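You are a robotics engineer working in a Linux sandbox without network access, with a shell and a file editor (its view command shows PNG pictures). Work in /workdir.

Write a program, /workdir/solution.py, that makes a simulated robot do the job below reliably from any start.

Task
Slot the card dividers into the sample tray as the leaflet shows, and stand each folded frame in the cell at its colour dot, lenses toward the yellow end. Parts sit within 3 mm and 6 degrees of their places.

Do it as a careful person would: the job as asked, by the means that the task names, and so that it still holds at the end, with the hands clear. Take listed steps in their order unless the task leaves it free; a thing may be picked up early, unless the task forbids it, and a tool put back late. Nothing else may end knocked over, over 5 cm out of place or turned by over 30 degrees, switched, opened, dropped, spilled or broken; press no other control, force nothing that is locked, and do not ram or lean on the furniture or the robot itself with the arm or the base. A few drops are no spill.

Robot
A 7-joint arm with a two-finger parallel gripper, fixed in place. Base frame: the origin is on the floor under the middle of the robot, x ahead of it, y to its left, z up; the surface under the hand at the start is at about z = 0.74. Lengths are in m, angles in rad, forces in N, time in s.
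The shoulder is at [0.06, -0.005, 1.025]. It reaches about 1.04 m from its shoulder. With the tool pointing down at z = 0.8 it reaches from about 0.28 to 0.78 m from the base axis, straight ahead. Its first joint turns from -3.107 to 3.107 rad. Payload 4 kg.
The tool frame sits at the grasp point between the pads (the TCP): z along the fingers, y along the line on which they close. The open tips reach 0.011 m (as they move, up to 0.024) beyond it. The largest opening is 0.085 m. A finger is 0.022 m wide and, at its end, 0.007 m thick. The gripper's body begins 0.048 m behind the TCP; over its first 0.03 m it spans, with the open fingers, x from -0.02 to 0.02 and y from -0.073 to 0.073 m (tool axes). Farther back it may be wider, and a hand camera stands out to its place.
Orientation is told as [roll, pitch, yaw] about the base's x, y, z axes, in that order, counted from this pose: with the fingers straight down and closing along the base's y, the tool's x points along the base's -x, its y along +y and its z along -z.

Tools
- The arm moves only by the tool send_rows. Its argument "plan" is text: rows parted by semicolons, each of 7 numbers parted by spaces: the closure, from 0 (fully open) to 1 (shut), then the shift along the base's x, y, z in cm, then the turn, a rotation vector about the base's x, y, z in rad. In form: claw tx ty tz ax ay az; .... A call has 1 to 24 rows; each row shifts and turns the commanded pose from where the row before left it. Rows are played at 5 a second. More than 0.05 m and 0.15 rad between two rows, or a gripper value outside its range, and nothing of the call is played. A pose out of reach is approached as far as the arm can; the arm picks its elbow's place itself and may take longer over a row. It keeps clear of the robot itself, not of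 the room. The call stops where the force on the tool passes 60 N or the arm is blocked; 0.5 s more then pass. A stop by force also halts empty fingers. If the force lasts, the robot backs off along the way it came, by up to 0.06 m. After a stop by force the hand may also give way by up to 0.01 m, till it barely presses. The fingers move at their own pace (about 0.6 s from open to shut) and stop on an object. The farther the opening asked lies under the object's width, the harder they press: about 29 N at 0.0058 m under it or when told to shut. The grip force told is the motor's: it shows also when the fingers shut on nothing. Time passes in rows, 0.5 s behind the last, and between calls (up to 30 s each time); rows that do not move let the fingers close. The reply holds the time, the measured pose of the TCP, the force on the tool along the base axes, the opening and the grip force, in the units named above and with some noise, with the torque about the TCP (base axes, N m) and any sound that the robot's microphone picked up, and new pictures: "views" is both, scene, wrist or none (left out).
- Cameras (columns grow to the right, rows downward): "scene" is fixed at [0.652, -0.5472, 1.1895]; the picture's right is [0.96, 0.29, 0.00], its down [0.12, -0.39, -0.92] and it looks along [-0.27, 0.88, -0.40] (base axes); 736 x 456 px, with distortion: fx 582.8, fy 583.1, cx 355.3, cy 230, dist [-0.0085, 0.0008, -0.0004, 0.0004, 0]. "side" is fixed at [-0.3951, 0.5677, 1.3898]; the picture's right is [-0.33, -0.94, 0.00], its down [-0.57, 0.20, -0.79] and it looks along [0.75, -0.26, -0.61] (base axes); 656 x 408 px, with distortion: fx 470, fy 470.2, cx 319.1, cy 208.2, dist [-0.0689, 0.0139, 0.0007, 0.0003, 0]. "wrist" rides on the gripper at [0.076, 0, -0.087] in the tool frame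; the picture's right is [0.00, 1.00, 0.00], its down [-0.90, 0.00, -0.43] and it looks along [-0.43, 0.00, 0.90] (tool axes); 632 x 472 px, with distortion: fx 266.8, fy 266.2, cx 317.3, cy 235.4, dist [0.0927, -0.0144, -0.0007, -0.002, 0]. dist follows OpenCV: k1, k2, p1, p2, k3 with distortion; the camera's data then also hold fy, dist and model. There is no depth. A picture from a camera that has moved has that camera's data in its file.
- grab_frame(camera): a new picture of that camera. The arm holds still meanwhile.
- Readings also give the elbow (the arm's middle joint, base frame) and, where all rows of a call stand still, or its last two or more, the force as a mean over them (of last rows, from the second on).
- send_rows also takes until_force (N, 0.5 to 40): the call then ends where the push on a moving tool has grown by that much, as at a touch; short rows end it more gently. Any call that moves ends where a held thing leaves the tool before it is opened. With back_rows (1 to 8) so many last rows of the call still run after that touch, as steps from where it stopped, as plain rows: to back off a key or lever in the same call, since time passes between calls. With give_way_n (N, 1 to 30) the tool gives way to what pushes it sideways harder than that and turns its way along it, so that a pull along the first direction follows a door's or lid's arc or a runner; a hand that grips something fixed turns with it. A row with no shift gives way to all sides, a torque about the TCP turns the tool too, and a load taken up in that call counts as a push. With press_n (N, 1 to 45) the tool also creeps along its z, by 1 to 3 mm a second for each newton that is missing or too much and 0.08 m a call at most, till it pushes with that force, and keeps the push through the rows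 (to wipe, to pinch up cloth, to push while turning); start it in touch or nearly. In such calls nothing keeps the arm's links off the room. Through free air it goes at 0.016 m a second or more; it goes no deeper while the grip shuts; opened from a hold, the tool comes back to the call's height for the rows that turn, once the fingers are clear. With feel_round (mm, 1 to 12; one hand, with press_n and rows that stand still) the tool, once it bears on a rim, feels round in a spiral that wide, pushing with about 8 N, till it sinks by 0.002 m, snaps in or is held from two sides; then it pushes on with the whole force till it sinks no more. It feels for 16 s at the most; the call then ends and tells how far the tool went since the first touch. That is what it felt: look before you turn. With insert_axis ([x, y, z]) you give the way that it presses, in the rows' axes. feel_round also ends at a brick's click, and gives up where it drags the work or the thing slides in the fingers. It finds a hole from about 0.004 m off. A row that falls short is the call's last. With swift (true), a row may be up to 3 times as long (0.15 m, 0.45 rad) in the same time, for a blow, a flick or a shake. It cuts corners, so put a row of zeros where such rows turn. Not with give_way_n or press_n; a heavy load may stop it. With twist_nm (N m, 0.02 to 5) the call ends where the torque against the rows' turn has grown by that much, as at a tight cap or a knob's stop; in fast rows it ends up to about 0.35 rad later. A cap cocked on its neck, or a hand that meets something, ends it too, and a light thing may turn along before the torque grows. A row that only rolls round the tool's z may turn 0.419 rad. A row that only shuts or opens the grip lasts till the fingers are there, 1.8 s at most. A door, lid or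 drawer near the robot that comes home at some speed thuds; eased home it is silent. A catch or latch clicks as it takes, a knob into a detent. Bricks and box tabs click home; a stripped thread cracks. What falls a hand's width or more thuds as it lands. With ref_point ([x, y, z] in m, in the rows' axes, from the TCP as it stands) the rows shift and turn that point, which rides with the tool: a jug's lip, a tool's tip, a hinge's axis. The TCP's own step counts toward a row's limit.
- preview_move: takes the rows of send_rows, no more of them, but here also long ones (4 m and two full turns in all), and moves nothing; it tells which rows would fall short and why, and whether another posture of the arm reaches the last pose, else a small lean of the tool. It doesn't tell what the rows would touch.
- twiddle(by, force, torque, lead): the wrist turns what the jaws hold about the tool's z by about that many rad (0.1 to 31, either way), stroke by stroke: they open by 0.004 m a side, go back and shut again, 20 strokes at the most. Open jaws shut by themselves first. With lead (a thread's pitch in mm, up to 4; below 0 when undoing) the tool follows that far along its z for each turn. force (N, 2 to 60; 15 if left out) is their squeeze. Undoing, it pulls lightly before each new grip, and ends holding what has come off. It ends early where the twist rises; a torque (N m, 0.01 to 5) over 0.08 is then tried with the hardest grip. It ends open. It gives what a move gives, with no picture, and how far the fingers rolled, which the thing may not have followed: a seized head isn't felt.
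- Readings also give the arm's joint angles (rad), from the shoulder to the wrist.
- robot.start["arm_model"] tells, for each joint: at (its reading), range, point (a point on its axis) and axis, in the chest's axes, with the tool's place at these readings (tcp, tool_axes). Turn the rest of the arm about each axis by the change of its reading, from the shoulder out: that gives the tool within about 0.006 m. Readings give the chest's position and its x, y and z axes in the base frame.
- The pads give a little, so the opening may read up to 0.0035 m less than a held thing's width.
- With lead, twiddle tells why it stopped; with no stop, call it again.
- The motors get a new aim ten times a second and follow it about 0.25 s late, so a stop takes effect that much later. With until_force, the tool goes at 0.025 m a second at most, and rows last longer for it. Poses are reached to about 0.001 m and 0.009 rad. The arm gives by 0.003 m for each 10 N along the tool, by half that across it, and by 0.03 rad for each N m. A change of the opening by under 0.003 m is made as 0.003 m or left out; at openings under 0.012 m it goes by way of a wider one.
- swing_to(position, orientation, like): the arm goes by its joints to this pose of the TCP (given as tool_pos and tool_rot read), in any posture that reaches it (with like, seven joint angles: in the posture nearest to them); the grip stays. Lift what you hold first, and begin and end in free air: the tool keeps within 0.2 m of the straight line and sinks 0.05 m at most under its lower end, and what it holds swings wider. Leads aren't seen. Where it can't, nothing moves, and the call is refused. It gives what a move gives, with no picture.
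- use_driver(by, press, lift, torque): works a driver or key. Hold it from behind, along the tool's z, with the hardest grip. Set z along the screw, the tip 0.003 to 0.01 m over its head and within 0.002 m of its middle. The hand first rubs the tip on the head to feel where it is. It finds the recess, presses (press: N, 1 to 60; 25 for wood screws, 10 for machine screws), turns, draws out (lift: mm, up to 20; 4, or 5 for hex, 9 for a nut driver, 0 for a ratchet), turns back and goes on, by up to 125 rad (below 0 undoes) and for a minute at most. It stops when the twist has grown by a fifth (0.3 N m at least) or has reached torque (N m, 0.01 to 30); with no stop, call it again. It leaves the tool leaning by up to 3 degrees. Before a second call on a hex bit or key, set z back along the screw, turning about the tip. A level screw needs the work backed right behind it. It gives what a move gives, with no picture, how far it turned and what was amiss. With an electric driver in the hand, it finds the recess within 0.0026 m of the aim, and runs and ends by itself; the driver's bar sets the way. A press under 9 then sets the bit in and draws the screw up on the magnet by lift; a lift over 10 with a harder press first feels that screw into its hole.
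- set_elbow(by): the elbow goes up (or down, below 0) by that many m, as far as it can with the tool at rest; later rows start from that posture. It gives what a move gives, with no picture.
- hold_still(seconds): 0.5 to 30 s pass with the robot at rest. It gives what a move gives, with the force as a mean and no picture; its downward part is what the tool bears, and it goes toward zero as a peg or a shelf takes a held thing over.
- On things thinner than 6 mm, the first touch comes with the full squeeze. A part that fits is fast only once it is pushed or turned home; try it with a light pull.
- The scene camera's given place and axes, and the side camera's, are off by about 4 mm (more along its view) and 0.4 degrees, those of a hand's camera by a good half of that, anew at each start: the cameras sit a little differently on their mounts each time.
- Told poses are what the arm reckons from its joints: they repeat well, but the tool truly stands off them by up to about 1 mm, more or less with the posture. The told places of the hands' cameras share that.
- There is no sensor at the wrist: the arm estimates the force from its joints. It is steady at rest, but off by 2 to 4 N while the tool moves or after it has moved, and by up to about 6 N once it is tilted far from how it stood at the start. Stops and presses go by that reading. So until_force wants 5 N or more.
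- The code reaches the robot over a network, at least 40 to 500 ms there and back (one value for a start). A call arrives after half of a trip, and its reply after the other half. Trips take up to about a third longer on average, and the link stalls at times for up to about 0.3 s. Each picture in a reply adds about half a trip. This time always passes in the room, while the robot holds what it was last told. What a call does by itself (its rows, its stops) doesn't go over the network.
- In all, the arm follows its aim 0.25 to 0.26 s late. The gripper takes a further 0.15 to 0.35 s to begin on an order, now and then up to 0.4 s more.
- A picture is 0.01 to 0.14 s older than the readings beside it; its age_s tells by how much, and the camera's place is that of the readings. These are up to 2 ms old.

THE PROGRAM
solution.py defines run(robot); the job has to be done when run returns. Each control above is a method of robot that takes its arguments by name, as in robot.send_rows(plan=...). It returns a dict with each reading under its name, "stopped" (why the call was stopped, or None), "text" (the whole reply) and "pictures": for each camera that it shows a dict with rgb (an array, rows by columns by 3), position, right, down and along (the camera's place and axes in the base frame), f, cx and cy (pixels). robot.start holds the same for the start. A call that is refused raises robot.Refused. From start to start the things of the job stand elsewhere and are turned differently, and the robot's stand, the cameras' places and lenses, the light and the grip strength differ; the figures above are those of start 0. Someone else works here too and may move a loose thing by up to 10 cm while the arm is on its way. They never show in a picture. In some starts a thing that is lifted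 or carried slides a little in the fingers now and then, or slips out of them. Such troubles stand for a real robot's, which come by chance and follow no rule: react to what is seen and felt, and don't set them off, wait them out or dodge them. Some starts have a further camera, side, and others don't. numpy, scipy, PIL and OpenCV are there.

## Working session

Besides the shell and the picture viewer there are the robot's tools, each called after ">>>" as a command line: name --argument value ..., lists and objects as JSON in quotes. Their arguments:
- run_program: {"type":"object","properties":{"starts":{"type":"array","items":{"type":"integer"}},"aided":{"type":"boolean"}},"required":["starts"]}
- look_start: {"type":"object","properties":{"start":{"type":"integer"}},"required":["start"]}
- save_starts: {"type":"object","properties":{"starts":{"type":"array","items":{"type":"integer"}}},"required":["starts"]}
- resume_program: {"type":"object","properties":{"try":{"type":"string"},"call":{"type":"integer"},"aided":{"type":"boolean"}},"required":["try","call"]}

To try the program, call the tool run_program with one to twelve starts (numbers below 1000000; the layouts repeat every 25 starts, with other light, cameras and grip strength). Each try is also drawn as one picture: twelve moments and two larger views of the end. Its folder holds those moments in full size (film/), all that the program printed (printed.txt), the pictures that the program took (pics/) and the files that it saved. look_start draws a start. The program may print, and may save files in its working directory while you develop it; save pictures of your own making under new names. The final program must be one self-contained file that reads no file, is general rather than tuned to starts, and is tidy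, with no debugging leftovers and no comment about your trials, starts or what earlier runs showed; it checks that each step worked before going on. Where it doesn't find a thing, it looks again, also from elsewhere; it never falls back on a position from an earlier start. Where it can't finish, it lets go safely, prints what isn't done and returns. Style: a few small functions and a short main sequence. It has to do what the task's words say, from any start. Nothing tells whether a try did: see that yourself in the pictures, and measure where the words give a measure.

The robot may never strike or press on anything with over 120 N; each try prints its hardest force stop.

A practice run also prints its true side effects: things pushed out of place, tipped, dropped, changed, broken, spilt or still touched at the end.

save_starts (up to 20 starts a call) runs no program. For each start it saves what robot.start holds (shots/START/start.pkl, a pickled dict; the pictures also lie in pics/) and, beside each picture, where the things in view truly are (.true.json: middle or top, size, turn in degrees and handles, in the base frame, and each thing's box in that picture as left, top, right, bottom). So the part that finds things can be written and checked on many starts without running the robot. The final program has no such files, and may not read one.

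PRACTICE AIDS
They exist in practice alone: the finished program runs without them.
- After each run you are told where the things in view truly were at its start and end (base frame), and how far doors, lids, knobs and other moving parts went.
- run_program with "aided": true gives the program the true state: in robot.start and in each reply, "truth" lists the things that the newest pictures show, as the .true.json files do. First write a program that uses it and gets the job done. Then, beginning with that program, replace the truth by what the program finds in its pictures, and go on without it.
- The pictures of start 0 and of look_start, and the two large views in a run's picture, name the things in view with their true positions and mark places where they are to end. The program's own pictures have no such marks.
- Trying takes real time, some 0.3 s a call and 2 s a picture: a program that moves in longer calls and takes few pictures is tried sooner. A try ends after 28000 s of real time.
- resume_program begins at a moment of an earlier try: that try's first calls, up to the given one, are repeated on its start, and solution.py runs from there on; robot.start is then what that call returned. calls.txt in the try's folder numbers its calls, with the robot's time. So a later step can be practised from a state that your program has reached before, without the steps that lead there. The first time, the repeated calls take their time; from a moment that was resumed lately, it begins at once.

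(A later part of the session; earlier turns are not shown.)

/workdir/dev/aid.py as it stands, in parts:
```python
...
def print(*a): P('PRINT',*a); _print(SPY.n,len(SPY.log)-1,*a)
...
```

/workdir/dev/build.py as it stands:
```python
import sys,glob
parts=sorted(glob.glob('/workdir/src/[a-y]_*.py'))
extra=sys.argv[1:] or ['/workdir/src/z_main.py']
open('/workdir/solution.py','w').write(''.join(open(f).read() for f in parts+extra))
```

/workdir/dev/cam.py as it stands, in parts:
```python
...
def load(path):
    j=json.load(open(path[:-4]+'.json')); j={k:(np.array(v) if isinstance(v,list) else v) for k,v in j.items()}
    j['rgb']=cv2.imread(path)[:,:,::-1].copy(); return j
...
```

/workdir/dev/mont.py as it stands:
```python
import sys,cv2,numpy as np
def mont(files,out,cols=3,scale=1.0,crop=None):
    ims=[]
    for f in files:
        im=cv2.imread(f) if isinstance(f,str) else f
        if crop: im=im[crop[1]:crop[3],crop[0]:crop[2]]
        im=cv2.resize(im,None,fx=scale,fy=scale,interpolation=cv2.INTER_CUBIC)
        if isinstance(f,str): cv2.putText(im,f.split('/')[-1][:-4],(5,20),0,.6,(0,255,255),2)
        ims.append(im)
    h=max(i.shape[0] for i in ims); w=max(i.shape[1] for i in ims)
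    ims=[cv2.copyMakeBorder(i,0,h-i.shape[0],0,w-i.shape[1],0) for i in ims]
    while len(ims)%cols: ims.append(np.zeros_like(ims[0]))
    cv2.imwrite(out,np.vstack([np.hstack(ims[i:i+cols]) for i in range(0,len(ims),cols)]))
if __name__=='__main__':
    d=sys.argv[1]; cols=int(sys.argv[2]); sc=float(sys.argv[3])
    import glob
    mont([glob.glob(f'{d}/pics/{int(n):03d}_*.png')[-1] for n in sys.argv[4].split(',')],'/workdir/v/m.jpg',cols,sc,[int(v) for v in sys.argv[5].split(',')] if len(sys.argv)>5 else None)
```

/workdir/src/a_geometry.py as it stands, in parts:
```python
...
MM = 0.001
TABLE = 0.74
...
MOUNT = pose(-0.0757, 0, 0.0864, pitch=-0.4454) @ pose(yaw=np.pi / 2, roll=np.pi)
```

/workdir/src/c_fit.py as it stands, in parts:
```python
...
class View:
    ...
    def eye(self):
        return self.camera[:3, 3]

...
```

```bash
cd /workdir/dev && cat > t_story.py <<'E'
# what a clean run did, from the poses of its pictures
from lib import *
for run in sorted(glob.glob('/workdir/runs/'+sys.argv[1]+'*')):
    fs=sorted(glob.glob(run+'/pics/*_wrist.json'))[1:]; z=[]
    for f in fs:
        p=json.load(open(f)); C_=np.eye(4); C_[:3,:3]=np.array([p['right'],p['down'],p['along']]).T; C_[:3,3]=p['position']
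        z.append(((C_@inv(MOUNT))[2,3]-TABLE)/MM)
    z=np.array(z); n=[os.path.basename(f)[:3] for f in fs]
    finds=[n[i] for i in range(len(z)-2) if (abs(z[i:i+3]-170)<9).all()]
    surv=[n[i] for i in range(1,len(z)) if z[i]>310 and z[i-1]<310]
    print(run[-8:],len(z),'card searches at',finds,'high looks at',surv)
E
python3 t_story.py 054; python3 t_story.py 053
```

```text
start310 80 card searches at [] high looks at []
start311 77 card searches at [] high looks at []
start312 78 card searches at [] high looks at []
start313 77 card searches at [] high looks at []
start314 80 card searches at [] high looks at []
start315 88 card searches at ['184', '186', '188', '191'] high looks at []
start316 77 card searches at [] high looks at []
start317 78 card searches at [] high looks at []
start318 92 card searches at ['080', '082', '085', '096', '130'] high looks at []
start319 92 card searches at ['097'] high looks at []
start244 83 card searches at [] high looks at []
start260 85 card searches at ['139'] high looks at []
start262 106 card searches at ['064', '088', '144', '165', '184'] high looks at []
start269 91 card searches at [] high looks at ['322']
start273 81 card searches at [] high looks at []
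```

```bash
cd /workdir && python3 - <<'E'
import glob,cv2,numpy as np,os
ims=[]
for run,lo,hi in (('315',172,200),('318',70,135),('319',86,150)):
    fs=[f for f in sorted(glob.glob(f'runs/054_start{run}/pics/*_wrist.png')) if lo<=int(os.path.basename(f)[:3])<=hi]
    print(run,[os.path.basename(f)[:3] for f in fs])
    for f in fs:
        im=cv2.resize(cv2.imread(f),(316,236),interpolation=cv2.INTER_AREA); cv2.putText(im,run+' '+os.path.basename(f)[:3],(5,20),0,.6,(0,255,255),2); ims.append(im)
while len(ims)%7: ims.append(ims[0]*0)
cv2.imwrite('v/m.jpg',np.vstack([np.hstack(ims[i:i+7]) for i in range(0,len(ims),7)]))
E
```

```text
315 ['173', '181', '184', '186', '188', '191', '193', '195', '199']
318 ['077', '080', '082', '085', '096', '099', '101', '106', '115', '128', '130', '132', '135']
319 ['094', '097', '099', '102', '106', '117', '128', '130', '146', '149']
```

View /workdir/v/m.jpg

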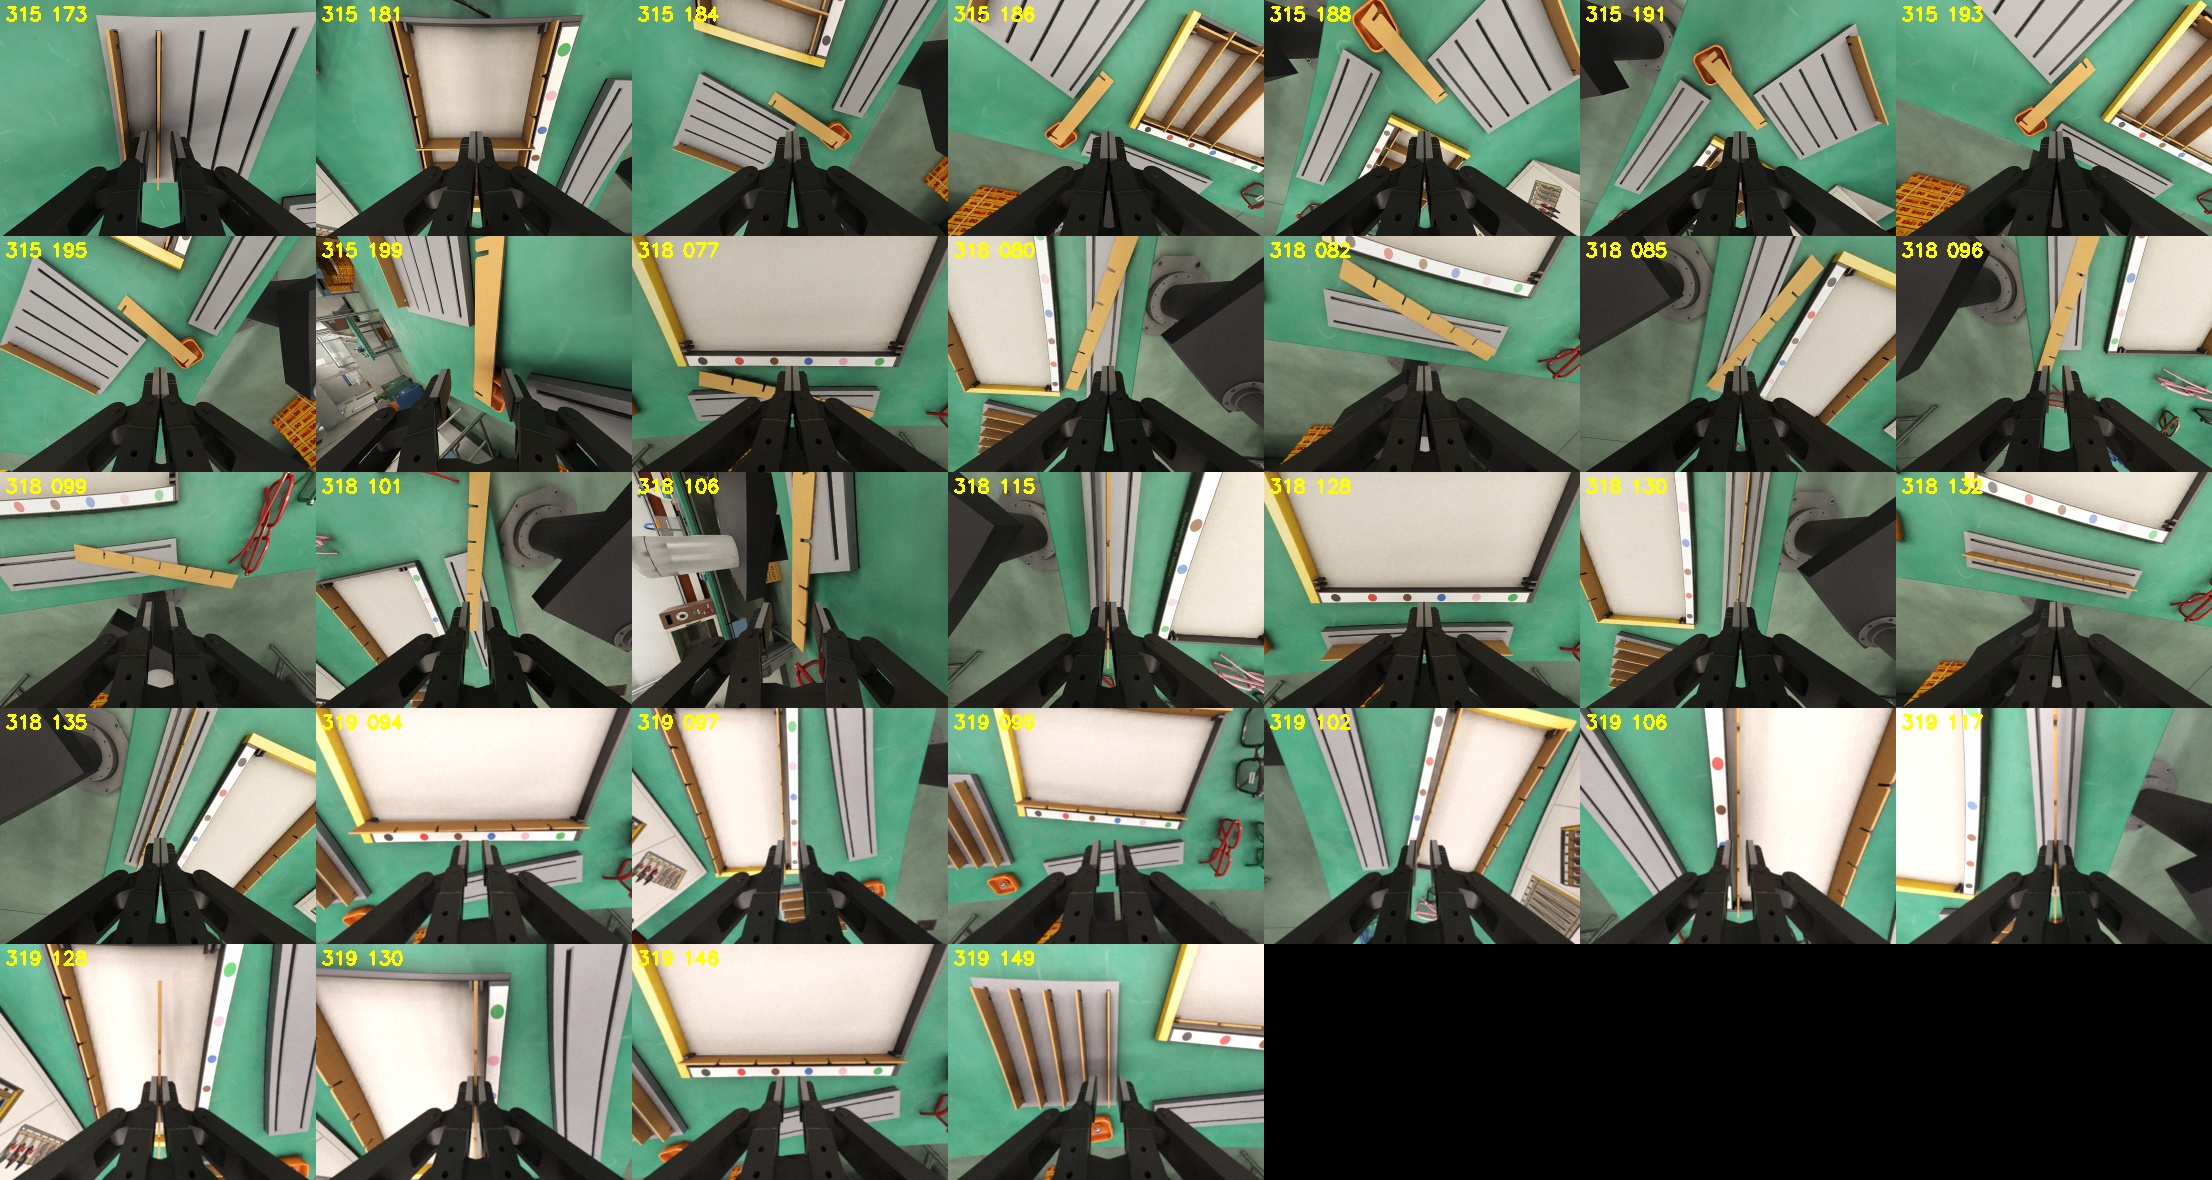

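```bash
cd /workdir && python3 dev/build.py src/z_main.py dev/aid.py
```

```text
(no output)
```

>>> run_program --starts '[320,321,322,323,324,325,326,327,328,329,330,331]' --aided true

```text
start 320: the program ran to its end; ended at 591 s after 360 calls; force stops 0; side effects: none; picture: runs/055_start320/film.png
truly, at the start (base frame, m): sample tray middle [0.559, 0.306, 0.75], turned -42.0 degrees; long card divider middle [0.33, 0.179, 0.758], turned -46.0 degrees; long card divider middle [0.357, 0.205, 0.758], turned -46.0 degrees; short card divider middle [0.232, 0.553, 0.758], turned 77.0 degrees; short card divider middle [0.268, 0.545, 0.758], turned 77.0 degrees; short card divider middle [0.303, 0.536, 0.758], turned 77.0 degrees; short card divider middle [0.338, 0.528, 0.758], turned 77.0 degrees; short card divider middle [0.373, 0.52, 0.758], turned 77.0 degrees; sample frame middle [0.754, 0.055, 0.761], turned -136.0 degrees; sample frame middle [0.571, 0.02, 0.761], turned -153.0 degrees; sample frame middle [0.875, 0.216, 0.761], turned -150.0 degrees; sample frame middle [0.807, -0.092, 0.761], turned -106.0 degrees; sample frame middle [0.789, 0.261, 0.761], turned 43.0 degrees; sample frame middle [0.63, -0.008, 0.761], turned -130.0 degrees; right temple middle [0.57, 0.014, 0.766], turned to 0.0 degrees (shut 0.0, open 90.0); left temple middle [0.581, 0.008, 0.766], turned to 8.0 degrees (shut 8.0, open 90.0)
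truly, at the end (base frame, m): sample tray middle [0.559, 0.305, 0.75], turned -42.0 degrees; long card divider middle [0.517, 0.252, 0.758], turned -42.0 degrees; long card divider middle [0.616, 0.363, 0.758], turned -42.0 degrees; short card divider middle [0.493, 0.373, 0.758], turned 48.0 degrees; short card divider middle [0.53, 0.34, 0.758], turned 48.0 degrees; short card divider middle [0.567, 0.307, 0.758], turned 48.0 degrees; short card divider middle [0.603, 0.274, 0.758], turned 48.0 degrees; short card divider middle [0.641, 0.241, 0.758], turned 48.0 degrees; sample frame middle [0.469, 0.396, 0.765], turned -132.0 degrees; sample frame middle [0.506, 0.363, 0.765], turned -132.0 degrees; sample frame middle [0.541, 0.328, 0.765], turned -132.0 degrees; sample frame middle [0.578, 0.296, 0.765], turned -132.0 degrees; sample frame middle [0.615, 0.263, 0.765], turned -131.0 degrees; sample frame middle [0.652, 0.23, 0.765], turned -132.0 degrees; left temple middle [0.629, 0.256, 0.77], turned to 8.0 degrees (shut 8.0, open 90.0); right temple middle [0.617, 0.257, 0.77], turned to 0.0 degrees (shut 0.0, open 90.0)
truly, parts that move: right temple turns from 0 (shut) to 90 (open) degrees: 0 at the start, 0 to 0 on the way, 0 at the end; left temple turns from 8 (shut) to 90 (open) degrees: 8 at the start, 8 to 8 on the way, 8 at the end
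25 10 SEARCH get_ready 9 []
298 70 SEARCH take/locate 6 []
again [] dots True pics 85 calls 360 time 590.9

start 321: the program ran to its end; ended at 553 s after 350 calls; force stops 0; side effects: none; picture: runs/055_start321/film.png
truly, at the start (base frame, m): sample tray middle [0.454, 0.471, 0.75], turned -63.0 degrees; long card divider middle [0.315, 0.309, 0.758], turned -47.0 degrees; long card divider middle [0.343, 0.335, 0.758], turned -47.0 degrees; short card divider middle [0.185, 0.74, 0.758], turned 29.0 degrees; short card divider middle [0.202, 0.708, 0.758], turned 29.0 degrees; short card divider middle [0.219, 0.677, 0.758], turned 29.0 degrees; short card divider middle [0.237, 0.645, 0.758], turned 29.0 degrees; short card divider middle [0.254, 0.614, 0.758], turned 29.0 degrees; sample frame middle [0.739, 0.261, 0.761], turned -139.0 degrees; sample frame middle [0.552, 0.253, 0.761], turned -125.0 degrees; sample frame middle [0.807, 0.129, 0.761], turned -31.0 degrees; sample frame middle [0.625, 0.044, 0.761], turned -154.0 degrees; sample frame middle [0.687, 0.336, 0.761], turned -178.0 degrees; sample frame middle [0.583, 0.216, 0.761], turned -139.0 degrees; long divider holder middle [0.329, 0.322, 0.746], turned -47.0 degrees; steel test ball middle [0.16, 0.503, 0.752], turned -32.0 degrees
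truly, at the end (base frame, m): sample tray middle [0.455, 0.47, 0.75], turned -63.0 degrees; long card divider middle [0.528, 0.504, 0.758], turned 117.0 degrees; long card divider middle [0.396, 0.436, 0.758], turned 117.0 degrees; short card divider middle [0.417, 0.558, 0.758], turned 27.0 degrees; short card divider middle [0.44, 0.514, 0.758], turned 27.0 degrees; short card divider middle [0.462, 0.47, 0.758], turned 27.0 degrees; short card divider middle [0.485, 0.425, 0.758], turned 27.0 degrees; short card divider middle [0.507, 0.382, 0.758], turned 27.0 degrees; sample frame middle [0.402, 0.587, 0.765], turned -153.0 degrees; sample frame middle [0.426, 0.543, 0.765], turned -153.0 degrees; sample frame middle [0.448, 0.499, 0.765], turned -153.0 degrees; sample frame middle [0.471, 0.455, 0.765], turned -153.0 degrees; sample frame middle [0.493, 0.411, 0.765], turned -153.0 degrees; sample frame middle [0.515, 0.366, 0.765], turned -152.0 degrees; left temple middle [0.525, 0.354, 0.77], turned to 8.0 degrees (shut 8.0, open 90.0); right temple middle [0.514, 0.36, 0.77], turned to 0.0 degrees (shut 0.0, open 90.0)
truly, parts that move: left temple turns from 8 (shut) to 90 (open) degrees: 8 at the start, 8 to 8 on the way, 8 at the end; right temple turns from 0 (shut) to 90 (open) degrees: 0 at the start, 0 to 0.1 on the way, 0 at the end
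143 38 TROUBLE insert/visit/travel it slipped out of the fingers
152 42 FOUND 0.98 422 [-193 -191   14   90   -8  -90]  [ 0.25 -0.72  0.22] yaw -0.4 tilt 90/94
158 45 FOUND 0.99 610 [-193 -191   13   90   -7  -90]  [ 0.32 -0.09  0.32] yaw -0.3 tilt 90/94
158 45 TAKE x 42 roll -40 d 10[ 1.38  0.56  0.78 -0.65  0.09  0.87]
189 50 HOME short divider 4 True
again ['short divider 4'] dots True pics 86 calls 350 time 553.4

start 322: the program ran to its end; ended at 586 s after 366 calls; force stops 0; side effects: none; picture: runs/055_start322/film.png
truly, at the start (base frame, m): sample tray middle [0.396, 0.365, 0.75], turned -46.0 degrees; long card divider middle [0.217, 0.276, 0.758], turned -48.0 degrees; long card divider middle [0.245, 0.301, 0.758], turned -48.0 degrees; short card divider middle [0.111, 0.635, 0.758], turned 65.0 degrees; short card divider middle [0.144, 0.619, 0.758], turned 65.0 degrees; short card divider middle [0.176, 0.604, 0.758], turned 65.0 degrees; short card divider middle [0.209, 0.589, 0.758], turned 65.0 degrees; short card divider middle [0.242, 0.574, 0.758], turned 65.0 degrees; sample frame middle [0.608, 0.159, 0.761], turned 50.0 degrees; sample frame middle [0.426, 0.103, 0.761], turned -131.0 degrees; sample frame middle [0.775, 0.295, 0.761], turned 38.0 degrees; sample frame middle [0.705, 0.005, 0.761], turned 97.0 degrees; sample frame middle [0.599, 0.251, 0.761], turned 44.0 degrees; sample frame middle [0.529, 0.003, 0.761], turned 166.0 degrees; left temple middle [0.44, 0.095, 0.766], turned to 8.0 degrees (shut 8.0, open 90.0); right temple middle [0.428, 0.097, 0.766], turned to 0.0 degrees (shut 0.0, open 90.0)
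truly, at the end (base frame, m): sample tray middle [0.397, 0.364, 0.75], turned -46.0 degrees; long card divider middle [0.456, 0.418, 0.758], turned 134.0 degrees; long card divider middle [0.35, 0.315, 0.758], turned 134.0 degrees; short card divider middle [0.334, 0.437, 0.758], turned 44.0 degrees; short card divider middle [0.369, 0.402, 0.758], turned 44.0 degrees; short card divider middle [0.403, 0.366, 0.758], turned 44.0 degrees; short card divider middle [0.438, 0.331, 0.758], turned 44.0 degrees; short card divider middle [0.472, 0.296, 0.758], turned 44.0 degrees; sample frame middle [0.313, 0.461, 0.765], turned -136.0 degrees; sample frame middle [0.345, 0.426, 0.765], turned -135.0 degrees; sample frame middle [0.382, 0.39, 0.765], turned -136.0 degrees; sample frame middle [0.416, 0.355, 0.765], turned -136.0 degrees; sample frame middle [0.45, 0.318, 0.765], turned -136.0 degrees; sample frame middle [0.485, 0.282, 0.765], turned -136.0 degrees; left temple middle [0.462, 0.309, 0.77], turned to 8.0 degrees (shut 8.0, open 90.0); right temple middle [0.45, 0.312, 0.77], turned to 0.0 degrees (shut 0.0, open 90.0)
truly, parts that move: left temple turns from 8 (shut) to 90 (open) degrees: 8 at the start, 8 to 8 on the way, 8 at the end; right temple turns from 0 (shut) to 90 (open) degrees: 0 at the start, 0 to 0 on the way, 0 at the end; left temple turns from 8 (shut) to 90 (open) degrees: 8 at the start, 8 to 8 on the way, 8 at the end; left temple turns from 8 (shut) to 90 (open) degrees: 8 at the start, 8 to 8 on the way, 8 at the end
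140 38 TROUBLE lift it slipped out of the fingers
149 42 FOUND 0.98 512 [-296   16   19    1    0  -69]  [ 0.46 -0.13 -1.01] yaw -0.4 tilt 1/0
149 42 TAKE x 0 roll 0 d 12[ 1.32  0.61  0.79 -0.18  0.    0.02]
177 47 HOME short divider 4 True
again ['short divider 4', 'red frame'] dots True pics 84 calls 366 time 585.8

start 323: the program ran to its end; ended at 564 s after 365 calls; force stops 0; side effects: none; picture: runs/055_start323/film.png
truly, at the start (base frame, m): sample tray middle [0.455, 0.503, 0.75], turned -36.0 degrees; long card divider middle [0.281, 0.345, 0.758], turned -45.0 degrees; long card divider middle [0.308, 0.371, 0.758], turned -45.0 degrees; short card divider middle [0.141, 0.719, 0.758], turned 59.0 degrees; short card divider middle [0.172, 0.701, 0.758], turned 59.0 degrees; short card divider middle [0.203, 0.683, 0.758], turned 59.0 degrees; short card divider middle [0.234, 0.664, 0.758], turned 59.0 degrees; short card divider middle [0.264, 0.646, 0.758], turned 59.0 degrees; sample frame middle [0.802, 0.332, 0.761], turned -18.0 degrees; sample frame middle [0.487, 0.198, 0.761], turned -139.0 degrees; sample frame middle [0.803, 0.192, 0.761], turned 35.0 degrees; sample frame middle [0.641, 0.071, 0.761], turned -84.0 degrees; sample frame middle [0.62, 0.328, 0.761], turned 61.0 degrees; sample frame middle [0.517, 0.144, 0.761], turned -141.0 degrees; right temple middle [0.518, 0.138, 0.766], turned to 0.0 degrees (shut 0.0, open 90.0); left temple middle [0.529, 0.135, 0.766], turned to 8.0 degrees (shut 8.0, open 90.0)
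truly, at the end (base frame, m): sample tray middle [0.456, 0.502, 0.75], turned -36.0 degrees; long card divider middle [0.418, 0.446, 0.758], turned 144.0 degrees; long card divider middle [0.506, 0.566, 0.758], turned 144.0 degrees; short card divider middle [0.542, 0.447, 0.758], turned 54.0 degrees; short card divider middle [0.502, 0.477, 0.758], turned 54.0 degrees; short card divider middle [0.462, 0.505, 0.758], turned 54.0 degrees; short card divider middle [0.422, 0.535, 0.758], turned 54.0 degrees; short card divider middle [0.382, 0.564, 0.758], turned 54.0 degrees; sample frame middle [0.356, 0.583, 0.765], turned -126.0 degrees; sample frame middle [0.397, 0.555, 0.765], turned -126.0 degrees; sample frame middle [0.436, 0.526, 0.765], turned -126.0 degrees; sample frame middle [0.477, 0.496, 0.765], turned -126.0 degrees; sample frame middle [0.517, 0.467, 0.765], turned -126.0 degrees; sample frame middle [0.556, 0.437, 0.765], turned -126.0 degrees; left temple middle [0.531, 0.461, 0.77], turned to 8.0 degrees (shut 8.0, open 90.0); right temple middle [0.558, 0.431, 0.77], turned to 0.0 degrees (shut 0.0, open 90.0)
truly, parts that move: right temple turns from 0 (shut) to 90 (open) degrees: 0 at the start, 0 to 0.3 on the way, 0 at the end; left temple turns from 8 (shut) to 90 (open) degrees: 8 at the start, 8 to 8 on the way, 8 at the end; left temple turns from 8 (shut) to 90 (open) degrees: 8 at the start, 8 to 8 on the way, 8 at the end; left temple turns from 8 (shut) to 90 (open) degrees: 8 at the start, 8 to 8 on the way, 8 at the end
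188 48 STAGE black frame
again ['blue frame'] dots True pics 81 calls 365 time 564.0

start 324: the program ran to its end; ended at 608 s after 342 calls; force stops 0; side effects: none; picture: runs/055_start324/film.png
truly, at the start (base frame, m): sample tray middle [0.396, 0.456, 0.75], turned -58.0 degrees; long card divider middle [0.295, 0.244, 0.758], turned -38.0 degrees; long card divider middle [0.319, 0.274, 0.758], turned -38.0 degrees; short card divider middle [0.167, 0.744, 0.758], turned 53.0 degrees; short card divider middle [0.196, 0.722, 0.758], turned 53.0 degrees; short card divider middle [0.225, 0.7, 0.758], turned 53.0 degrees; short card divider middle [0.254, 0.679, 0.758], turned 53.0 degrees; short card divider middle [0.283, 0.657, 0.758], turned 53.0 degrees; sample frame middle [0.617, 0.338, 0.761], turned -136.0 degrees; sample frame middle [0.49, 0.174, 0.761], turned -133.0 degrees; sample frame middle [0.689, 0.169, 0.761], turned 129.0 degrees; sample frame middle [0.657, 0.009, 0.761], turned 59.0 degrees; sample frame middle [0.629, 0.291, 0.761], turned 42.0 degrees; sample frame middle [0.56, 0.114, 0.761], turned -148.0 degrees; steel test ball middle [0.068, 0.501, 0.752], turned -45.0 degrees; odds tin middle [0.068, 0.501, 0.749], turned -45.0 degrees
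truly, at the end (base frame, m): sample tray middle [0.396, 0.455, 0.75], turned -58.0 degrees; long card divider middle [0.467, 0.494, 0.758], turned -58.0 degrees; long card divider middle [0.34, 0.416, 0.758], turned -58.0 degrees; short card divider middle [0.455, 0.37, 0.758], turned 32.0 degrees; short card divider middle [0.429, 0.413, 0.758], turned 32.0 degrees; short card divider middle [0.403, 0.455, 0.758], turned 32.0 degrees; short card divider middle [0.378, 0.497, 0.758], turned 32.0 degrees; short card divider middle [0.351, 0.539, 0.758], turned 32.0 degrees; sample frame middle [0.335, 0.568, 0.765], turned -148.0 degrees; sample frame middle [0.361, 0.526, 0.765], turned -148.0 degrees; sample frame middle [0.387, 0.484, 0.765], turned -148.0 degrees; sample frame middle [0.413, 0.442, 0.765], turned -148.0 degrees; sample frame middle [0.438, 0.399, 0.765], turned -148.0 degrees; sample frame middle [0.463, 0.356, 0.765], turned -149.0 degrees; left temple middle [0.474, 0.345, 0.77], turned to 8.0 degrees (shut 8.0, open 90.0); right temple middle [0.463, 0.35, 0.77], turned to 0.0 degrees (shut 0.0, open 90.0)
truly, parts that move: left temple turns from 8 (shut) to 90 (open) degrees: 8 at the start, 8 to 8 on the way, 8 at the end; right temple turns from 0 (shut) to 90 (open) degrees: 0 at the start, 0 to 0 on the way, 0 at the end
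112 28 TROUBLE lift it slipped out of the fingers
121 32 FOUND 0.98 286 [-269  -10   20    2   -1  -69]  [-0.42 -0.77 -2.27] yaw -0.0 tilt 2/1
121 32 TAKE x 0 roll 0 d 12[ 1.29  0.71  0.79 -0.37 -0.01  0.04]
148 37 HOME short divider 2 True
again ['short divider 2'] dots True pics 83 calls 342 time 607.5

start 325: the program ran to its end; ended at 591 s after 329 calls; force stops 0; side effects: none; picture: runs/055_start325/film.png
truly, at the start (base frame, m): sample tray middle [0.416, 0.397, 0.75], turned -42.0 degrees; long card divider middle [0.225, 0.283, 0.758], turned -41.0 degrees; long card divider middle [0.25, 0.312, 0.758], turned -41.0 degrees; short card divider middle [0.121, 0.648, 0.758], turned 45.0 degrees; short card divider middle [0.147, 0.623, 0.758], turned 45.0 degrees; short card divider middle [0.173, 0.597, 0.758], turned 45.0 degrees; short card divider middle [0.198, 0.572, 0.758], turned 45.0 degrees; short card divider middle [0.224, 0.547, 0.758], turned 45.0 degrees; sample frame middle [0.668, 0.261, 0.761], turned -145.0 degrees; sample frame middle [0.433, 0.104, 0.761], turned -148.0 degrees; sample frame middle [0.694, 0.167, 0.761], turned -138.0 degrees; sample frame middle [0.611, -0.003, 0.761], turned -158.0 degrees; sample frame middle [0.534, 0.228, 0.761], turned 52.0 degrees; sample frame middle [0.558, 0.125, 0.761], turned -142.0 degrees; long divider holder middle [0.237, 0.297, 0.746], turned -41.0 degrees; left temple middle [0.52, 0.235, 0.766], turned to 8.0 degrees (shut 8.0, open 90.0)
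truly, at the end (base frame, m): sample tray middle [0.417, 0.396, 0.75], turned -42.0 degrees; long card divider middle [0.474, 0.454, 0.758], turned 137.0 degrees; long card divider middle [0.373, 0.344, 0.758], turned 138.0 degrees; short card divider middle [0.496, 0.332, 0.758], turned 48.0 degrees; short card divider middle [0.46, 0.365, 0.758], turned 48.0 degrees; short card divider middle [0.423, 0.399, 0.758], turned 48.0 degrees; short card divider middle [0.387, 0.432, 0.758], turned 48.0 degrees; short card divider middle [0.35, 0.466, 0.758], turned 48.0 degrees; sample frame middle [0.327, 0.489, 0.765], turned -132.0 degrees; sample frame middle [0.364, 0.455, 0.765], turned -133.0 degrees; sample frame middle [0.4, 0.421, 0.765], turned -133.0 degrees; sample frame middle [0.437, 0.388, 0.765], turned -133.0 degrees; sample frame middle [0.473, 0.354, 0.765], turned -132.0 degrees; sample frame middle [0.51, 0.321, 0.765], turned -132.0 degrees; left temple middle [0.487, 0.347, 0.77], turned to 8.0 degrees (shut 8.0, open 90.0); right temple middle [0.512, 0.315, 0.77], turned to 0.0 degrees (shut 0.0, open 90.0)
truly, parts that move: left temple turns from 8 (shut) to 90 (open) degrees: 8 at the start, 8 to 8 on the way, 8 at the end; right temple turns from 0 (shut) to 90 (open) degrees: 0 at the start, 0 to 0 on the way, 0 at the end
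again [] dots True pics 77 calls 329 time 590.5

start 326: the program ran to its end; ended at 1031 s after 476 calls; force stops 0; side effects: none; picture: runs/055_start326/film.png
truly, at the start (base frame, m): sample tray middle [0.499, 0.384, 0.75], turned -58.0 degrees; long card divider middle [0.298, 0.269, 0.758], turned -39.0 degrees; long card divider middle [0.322, 0.299, 0.758], turned -39.0 degrees; short card divider middle [0.215, 0.669, 0.758], turned 79.0 degrees; short card divider middle [0.25, 0.662, 0.758], turned 79.0 degrees; short card divider middle [0.285, 0.655, 0.758], turned 79.0 degrees; short card divider middle [0.32, 0.648, 0.758], turned 79.0 degrees; short card divider middle [0.356, 0.64, 0.758], turned 79.0 degrees; sample frame middle [0.713, 0.211, 0.761], turned -137.0 degrees; sample frame middle [0.533, 0.103, 0.761], turned 53.0 degrees; sample frame middle [0.823, 0.147, 0.761], turned 117.0 degrees; sample frame middle [0.767, 0.07, 0.761], turned -29.0 degrees; sample frame middle [0.687, 0.271, 0.761], turned 34.0 degrees; sample frame middle [0.619, 0.075, 0.761], turned -130.0 degrees; left temple middle [0.519, 0.109, 0.766], turned to 8.0 degrees (shut 8.0, open 90.0); right temple middle [0.531, 0.109, 0.766], turned to 0.0 degrees (shut 0.0, open 90.0)
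truly, at the end (base frame, m): sample tray middle [0.5, 0.384, 0.75], turned -58.0 degrees; long card divider middle [0.57, 0.424, 0.758], turned -58.0 degrees; long card divider middle [0.444, 0.346, 0.758], turned -58.0 degrees; short card divider middle [0.559, 0.301, 0.758], turned 32.0 degrees; short card divider middle [0.533, 0.342, 0.758], turned 32.0 degrees; short card divider middle [0.506, 0.385, 0.758], turned 32.0 degrees; short card divider middle [0.481, 0.427, 0.758], turned 32.0 degrees; short card divider middle [0.455, 0.469, 0.758], turned 32.0 degrees; sample frame middle [0.437, 0.497, 0.765], turned -148.0 degrees; sample frame middle [0.276, 0.658, 0.769], turned 146.0 degrees; sample frame middle [0.491, 0.413, 0.765], turned -149.0 degrees; sample frame middle [0.516, 0.371, 0.765], turned -148.0 degrees; sample frame middle [0.542, 0.328, 0.765], turned -148.0 degrees; sample frame middle [0.569, 0.285, 0.765], turned -146.0 degrees; right temple middle [0.49, 0.407, 0.77], turned to 0.0 degrees (shut 0.0, open 90.0); left temple middle [0.501, 0.402, 0.77], turned to 8.0 degrees (shut 8.0, open 90.0)
truly, parts that move: left temple turns from 8 (shut) to 90 (open) degrees: 8 at the start, 8 to 8.2 on the way, 8 at the end; right temple turns from 0 (shut) to 90 (open) degrees: 0 at the start, 0 to 0.5 on the way, 0 at the end
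212 52 TROUBLE carry/visit/travel it slipped out of the fingers
227 55 STAGE brown frame
330 75 STAGE red frame
336 76 TROUBLE stage/set_down/touch it slipped out of the fingers
363 86 SEARCH take/locate 4 []
383 95 SEARCH take/locate 4 []
385 96 TROUBLE take it did not show where it was
405 105 SEARCH take/locate 4 []
425 114 SEARCH take/locate 4 []
445 123 SEARCH take/locate 4 []
447 124 TROUBLE take it did not show where it was
467 133 SEARCH take/locate 4 []
469 134 TROUBLE take/locate the red frame was not found
472 135 TROUBLE take/locate the red frame was not found
476 136 Not done: red frame: the red frame was not found.
TILTED sample frame [0.276, 0.658, 0.769] 146.0 90 [0.753, 0.785]
again ['red frame', 'red frame', 'red frame', 'red frame', 'red frame'] dots True pics 137 calls 476 time 1031.2

start 327: the program ran to its end; ended at 548 s after 357 calls; force stops 0; side effects: none; picture: runs/055_start327/film.png
truly, at the start (base frame, m): sample tray middle [0.563, 0.392, 0.75], turned -43.0 degrees; long card divider middle [0.399, 0.269, 0.758], turned -50.0 degrees; long card divider middle [0.428, 0.293, 0.758], turned -50.0 degrees; short card divider middle [0.288, 0.643, 0.758], turned 41.0 degrees; short card divider middle [0.312, 0.616, 0.758], turned 41.0 degrees; short card divider middle [0.336, 0.588, 0.758], turned 41.0 degrees; short card divider middle [0.359, 0.561, 0.758], turned 41.0 degrees; short card divider middle [0.383, 0.534, 0.758], turned 41.0 degrees; sample frame middle [0.791, 0.233, 0.761], turned -151.0 degrees; sample frame middle [0.622, 0.152, 0.761], turned -135.0 degrees; sample frame middle [0.876, 0.085, 0.761], turned 61.0 degrees; sample frame middle [0.73, 0.019, 0.761], turned 171.0 degrees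; sample frame middle [0.747, 0.289, 0.761], turned 62.0 degrees; sample frame middle [0.66, 0.089, 0.761], turned -129.0 degrees; steel test ball middle [0.216, 0.496, 0.752], turned -61.0 degrees; odds tin middle [0.216, 0.496, 0.749], turned -61.0 degrees
truly, at the end (base frame, m): sample tray middle [0.563, 0.392, 0.75], turned -43.0 degrees; long card divider middle [0.621, 0.449, 0.758], turned -43.0 degrees; long card divider middle [0.52, 0.34, 0.758], turned -43.0 degrees; short card divider middle [0.642, 0.327, 0.758], turned 47.0 degrees; short card divider middle [0.606, 0.361, 0.758], turned 47.0 degrees; short card divider middle [0.57, 0.395, 0.758], turned 47.0 degrees; short card divider middle [0.534, 0.428, 0.758], turned 47.0 degrees; short card divider middle [0.498, 0.462, 0.758], turned 47.0 degrees; sample frame middle [0.474, 0.484, 0.765], turned -133.0 degrees; sample frame middle [0.51, 0.45, 0.765], turned -132.0 degrees; sample frame middle [0.547, 0.417, 0.765], turned -133.0 degrees; sample frame middle [0.583, 0.383, 0.765], turned -133.0 degrees; sample frame middle [0.619, 0.35, 0.765], turned -133.0 degrees; sample frame middle [0.657, 0.315, 0.765], turned -133.0 degrees; left temple middle [0.487, 0.476, 0.77], turned to 8.0 degrees (shut 8.0, open 90.0); right temple middle [0.476, 0.478, 0.77], turned to 0.1 degrees (shut 0.0, open 90.0)
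truly, parts that move: left temple turns from 8 (shut) to 90 (open) degrees: 8 at the start, 8 to 8 on the way, 8 at the end; right temple turns from 0 (shut) to 90 (open) degrees: 0 at the start, 0 to 0.1 on the way, 0.1 at the end; right temple turns from 0 (shut) to 90 (open) degrees: 0 at the start, 0 to 0 on the way, 0 at the end; right temple turns from 0 (shut) to 90 (open) degrees: 0 at the start, 0 to 0 on the way, 0 at the end
230 56 STAGE brown frame
again ['red frame'] dots True pics 81 calls 357 time 547.9

start 328: the program ran to its end; ended at 536 s after 317 calls; force stops 0; side effects: none; picture: runs/055_start328/film.png
truly, at the start (base frame, m): sample tray middle [0.49, 0.379, 0.75], turned -59.0 degrees; long card divider middle [0.338, 0.23, 0.758], turned -43.0 degrees; long card divider middle [0.364, 0.257, 0.758], turned -43.0 degrees; short card divider middle [0.23, 0.65, 0.758], turned 13.0 degrees; short card divider middle [0.239, 0.615, 0.758], turned 13.0 degrees; short card divider middle [0.247, 0.58, 0.758], turned 13.0 degrees; short card divider middle [0.255, 0.545, 0.758], turned 13.0 degrees; short card divider middle [0.264, 0.51, 0.758], turned 13.0 degrees; sample frame middle [0.756, 0.172, 0.761], turned 41.0 degrees; sample frame middle [0.557, 0.075, 0.761], turned 50.0 degrees; sample frame middle [0.806, 0.067, 0.761], turned -29.0 degrees; sample frame middle [0.693, 0.003, 0.761], turned -151.0 degrees; sample frame middle [0.712, 0.294, 0.761], turned 35.0 degrees; sample frame middle [0.626, 0.029, 0.761], turned -144.0 degrees; long divider holder middle [0.351, 0.244, 0.746], turned -43.0 degrees; left temple middle [0.544, 0.082, 0.766], turned to 8.0 degrees (shut 8.0, open 90.0)
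truly, at the end (base frame, m): sample tray middle [0.491, 0.378, 0.75], turned -59.0 degrees; long card divider middle [0.561, 0.417, 0.758], turned -59.0 degrees; long card divider middle [0.434, 0.34, 0.758], turned -59.0 degrees; short card divider middle [0.446, 0.463, 0.758], turned 31.0 degrees; short card divider middle [0.472, 0.421, 0.758], turned 31.0 degrees; short card divider middle [0.498, 0.379, 0.758], turned 31.0 degrees; short card divider middle [0.523, 0.336, 0.758], turned 31.0 degrees; short card divider middle [0.548, 0.294, 0.758], turned 31.0 degrees; sample frame middle [0.431, 0.492, 0.765], turned -148.0 degrees; sample frame middle [0.457, 0.448, 0.765], turned -149.0 degrees; sample frame middle [0.482, 0.407, 0.765], turned -149.0 degrees; sample frame middle [0.508, 0.364, 0.765], turned -149.0 degrees; sample frame middle [0.533, 0.322, 0.765], turned -149.0 degrees; sample frame middle [0.559, 0.279, 0.765], turned -149.0 degrees; left temple middle [0.543, 0.31, 0.77], turned to 8.0 degrees (shut 8.0, open 90.0); right temple middle [0.532, 0.315, 0.77], turned to 0.0 degrees (shut 0.0, open 90.0)
truly, parts that move: left temple turns from 8 (shut) to 90 (open) degrees: 8 at the start, 8 to 8 on the way, 8 at the end; right temple turns from 0 (shut) to 90 (open) degrees: 0 at the start, 0 to 0 on the way, 0 at the end; left temple turns from 8 (shut) to 90 (open) degrees: 8 at the start, 8 to 8 on the way, 8 at the end; left temple turns from 8 (shut) to 90 (open) degrees: 8 at the start, 8 to 8 on the way, 8 at the end
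again [] dots True pics 77 calls 317 time 536.2

start 329: the program ran to its end; ended at 534 s after 333 calls; force stops 0; side effects: none; picture: runs/055_start329/film.png
truly, at the start (base frame, m): sample tray middle [0.415, 0.36, 0.75], turned -46.0 degrees; long card divider middle [0.273, 0.181, 0.758], turned -41.0 degrees; long card divider middle [0.298, 0.21, 0.758], turned -41.0 degrees; short card divider middle [0.173, 0.628, 0.758], turned 66.0 degrees; short card divider middle [0.205, 0.613, 0.758], turned 66.0 degrees; short card divider middle [0.238, 0.598, 0.758], turned 66.0 degrees; short card divider middle [0.271, 0.584, 0.758], turned 66.0 degrees; short card divider middle [0.304, 0.569, 0.758], turned 66.0 degrees; sample frame middle [0.655, 0.161, 0.761], turned -140.0 degrees; sample frame middle [0.483, 0.083, 0.761], turned -120.0 degrees; sample frame middle [0.773, 0.131, 0.761], turned -170.0 degrees; sample frame middle [0.723, -0.032, 0.761], turned -123.0 degrees; sample frame middle [0.613, 0.214, 0.761], turned -137.0 degrees; sample frame middle [0.552, -0.031, 0.761], turned -151.0 degrees; steel test ball middle [0.094, 0.428, 0.752], turned -24.0 degrees; odds tin middle [0.094, 0.428, 0.749], turned -24.0 degrees
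truly, at the end (base frame, m): sample tray middle [0.416, 0.36, 0.75], turned -46.0 degrees; long card divider middle [0.476, 0.413, 0.758], turned -46.0 degrees; long card divider middle [0.369, 0.31, 0.758], turned -46.0 degrees; short card divider middle [0.354, 0.433, 0.758], turned 44.0 degrees; short card divider middle [0.388, 0.397, 0.758], turned 44.0 degrees; short card divider middle [0.422, 0.361, 0.758], turned 44.0 degrees; short card divider middle [0.457, 0.326, 0.758], turned 44.0 degrees; short card divider middle [0.491, 0.29, 0.758], turned 44.0 degrees; sample frame middle [0.332, 0.458, 0.765], turned -136.0 degrees; sample frame middle [0.367, 0.421, 0.765], turned -136.0 degrees; sample frame middle [0.401, 0.386, 0.765], turned -137.0 degrees; sample frame middle [0.434, 0.35, 0.765], turned -136.0 degrees; sample frame middle [0.469, 0.313, 0.765], turned -136.0 degrees; sample frame middle [0.502, 0.277, 0.765], turned -136.0 degrees; left temple middle [0.481, 0.304, 0.77], turned to 8.0 degrees (shut 8.0, open 90.0); right temple middle [0.469, 0.306, 0.77], turned to 0.0 degrees (shut 0.0, open 90.0)
truly, parts that move: left temple turns from 8 (shut) to 90 (open) degrees: 8 at the start, 8 to 8 on the way, 8 at the end; right temple turns from 0 (shut) to 90 (open) degrees: 0 at the start, 0 to 0.1 on the way, 0 at the end; right temple turns from 0 (shut) to 90 (open) degrees: 0 at the start, 0 to 0 on the way, 0 at the end; right temple turns from 0 (shut) to 90 (open) degrees: 0 at the start, 0 to 0 on the way, 0 at the end
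137 38 TROUBLE lift it slipped out of the fingers
146 42 FOUND 0.99 460 [-267   43   18    1    0  -68]  [-0.29 -0.03  0.34] yaw 0.1 tilt 1/0
146 42 TAKE x 0 roll 0 d 12[ 1.23  0.62  0.78 -0.08 -0.    0.01]
180 47 HOME short divider 4 True
again ['short divider 4'] dots True pics 83 calls 333 time 533.5

start 330: the program ran to its end; ended at 521 s after 327 calls; force stops 0; side effects: none; picture: runs/055_start330/film.png
truly, at the start (base frame, m): sample tray middle [0.377, 0.348, 0.75], turned -43.0 degrees; long card divider middle [0.283, 0.193, 0.758], turned -42.0 degrees; long card divider middle [0.309, 0.221, 0.758], turned -42.0 degrees; short card divider middle [0.167, 0.656, 0.758], turned 12.0 degrees; short card divider middle [0.175, 0.62, 0.758], turned 12.0 degrees; short card divider middle [0.183, 0.585, 0.758], turned 12.0 degrees; short card divider middle [0.19, 0.55, 0.758], turned 12.0 degrees; short card divider middle [0.198, 0.515, 0.758], turned 12.0 degrees; sample frame middle [0.713, 0.354, 0.761], turned 44.0 degrees; sample frame middle [0.469, 0.089, 0.761], turned -130.0 degrees; sample frame middle [0.765, 0.052, 0.761], turned -126.0 degrees; sample frame middle [0.65, 0.138, 0.761], turned 120.0 degrees; sample frame middle [0.563, 0.218, 0.761], turned 47.0 degrees; sample frame middle [0.527, 0.036, 0.761], turned -121.0 degrees; left temple middle [0.55, 0.226, 0.766], turned to 8.0 degrees (shut 8.0, open 90.0); right temple middle [0.562, 0.225, 0.766], turned to 0.0 degrees (shut 0.0, open 90.0)
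truly, at the end (base frame, m): sample tray middle [0.377, 0.348, 0.75], turned -43.0 degrees; long card divider middle [0.434, 0.405, 0.758], turned -43.0 degrees; long card divider middle [0.333, 0.297, 0.758], turned -43.0 degrees; short card divider middle [0.311, 0.418, 0.758], turned 47.0 degrees; short card divider middle [0.347, 0.384, 0.758], turned 47.0 degrees; short card divider middle [0.384, 0.351, 0.758], turned 47.0 degrees; short card divider middle [0.42, 0.317, 0.758], turned 47.0 degrees; short card divider middle [0.456, 0.283, 0.758], turned 47.0 degrees; sample frame middle [0.288, 0.44, 0.765], turned -132.0 degrees; sample frame middle [0.324, 0.408, 0.765], turned -133.0 degrees; sample frame middle [0.361, 0.375, 0.765], turned -133.0 degrees; sample frame middle [0.397, 0.341, 0.765], turned -133.0 degrees; sample frame middle [0.433, 0.307, 0.765], turned -133.0 degrees; sample frame middle [0.469, 0.272, 0.765], turned -133.0 degrees; left temple middle [0.446, 0.299, 0.77], turned to 8.0 degrees (shut 8.0, open 90.0); right temple middle [0.434, 0.301, 0.77], turned to 0.0 degrees (shut 0.0, open 90.0)
truly, parts that move: left temple turns from 8 (shut) to 90 (open) degrees: 8 at the start, 8 to 8 on the way, 8 at the end; right temple turns from 0 (shut) to 90 (open) degrees: 0 at the start, 0 to 0.1 on the way, 0 at the end; left temple turns from 8 (shut) to 90 (open) degrees: 8 at the start, 8 to 8 on the way, 8 at the end; left temple turns from 8 (shut) to 90 (open) degrees: 8 at the start, 8 to 8 on the way, 8 at the end; left temple turns from 8 (shut) to 90 (open) degrees: 8 at the start, 8 to 8 on the way, 8 at the end; left temple turns from 8 (shut) to 90 (open) degrees: 8 at the start, 8 to 8 on the way, 8 at the end
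again [] dots True pics 77 calls 327 time 521.1

start 331: the program ran to its end; ended at 621 s after 345 calls; force stops 0; side effects: none; picture: runs/055_start331/film.png
truly, at the start (base frame, m): sample tray middle [0.447, 0.312, 0.75], turned -43.0 degrees; long card divider middle [0.278, 0.175, 0.758], turned -40.0 degrees; long card divider middle [0.302, 0.204, 0.758], turned -40.0 degrees; short card divider middle [0.176, 0.561, 0.758], turned 54.0 degrees; short card divider middle [0.205, 0.54, 0.758], turned 54.0 degrees; short card divider middle [0.234, 0.519, 0.758], turned 54.0 degrees; short card divider middle [0.264, 0.498, 0.758], turned 54.0 degrees; short card divider middle [0.293, 0.477, 0.758], turned 54.0 degrees; sample frame middle [0.619, 0.082, 0.761], turned -133.0 degrees; sample frame middle [0.517, 0.104, 0.761], turned 37.0 degrees; sample frame middle [0.915, 0.129, 0.761], turned -33.0 degrees; sample frame middle [0.71, -0.033, 0.761], turned -113.0 degrees; sample frame middle [0.677, 0.228, 0.761], turned 24.0 degrees; sample frame middle [0.671, 0.032, 0.761], turned 39.0 degrees; left temple middle [0.505, 0.114, 0.766], turned to 8.0 degrees (shut 8.0, open 90.0); right temple middle [0.517, 0.11, 0.766], turned to 0.0 degrees (shut 0.0, open 90.0)
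truly, at the end (base frame, m): sample tray middle [0.448, 0.312, 0.75], turned -43.0 degrees; long card divider middle [0.505, 0.369, 0.758], turned -43.0 degrees; long card divider middle [0.404, 0.26, 0.758], turned -43.0 degrees; short card divider middle [0.382, 0.382, 0.758], turned 47.0 degrees; short card divider middle [0.419, 0.348, 0.758], turned 47.0 degrees; short card divider middle [0.455, 0.314, 0.758], turned 47.0 degrees; short card divider middle [0.491, 0.281, 0.758], turned 47.0 degrees; short card divider middle [0.527, 0.247, 0.758], turned 47.0 degrees; sample frame middle [0.359, 0.404, 0.765], turned -133.0 degrees; sample frame middle [0.395, 0.371, 0.765], turned -133.0 degrees; sample frame middle [0.431, 0.337, 0.765], turned -133.0 degrees; sample frame middle [0.468, 0.303, 0.765], turned -132.0 degrees; sample frame middle [0.504, 0.27, 0.765], turned -133.0 degrees; sample frame middle [0.539, 0.235, 0.765], turned -133.0 degrees; left temple middle [0.517, 0.262, 0.77], turned to 8.0 degrees (shut 8.0, open 90.0); right temple middle [0.541, 0.229, 0.77], turned to 0.0 degrees (shut 0.0, open 90.0)
truly, parts that move: left temple turns from 8 (shut) to 90 (open) degrees: 8 at the start, 8 to 8 on the way, 8 at the end; right temple turns from 0 (shut) to 90 (open) degrees: 0 at the start, 0 to 0.2 on the way, 0 at the end; right temple turns from 0 (shut) to 90 (open) degrees: 0 at the start, 0 to 0 on the way, 0 at the end; right temple turns from 0 (shut) to 90 (open) degrees: 0 at the start, 0 to 0 on the way, 0 at the end; left temple turns from 8 (shut) to 90 (open) degrees: 8 at the start, 8 to 8 on the way, 8 at the end; left temple turns from 8 (shut) to 90 (open) degrees: 8 at the start, 8 to 8 on the way, 8 at the end;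 left temple turns from 8 (shut) to 90 (open) degrees: 8 at the start, 8 to 8 on the way, 8 at the end; left temple turns from 8 (shut) to 90 (open) degrees: 8 at the start, 8 to 8 on the way, 8 at the end
again ['brown frame'] dots True pics 78 calls 345 time 621.3
```

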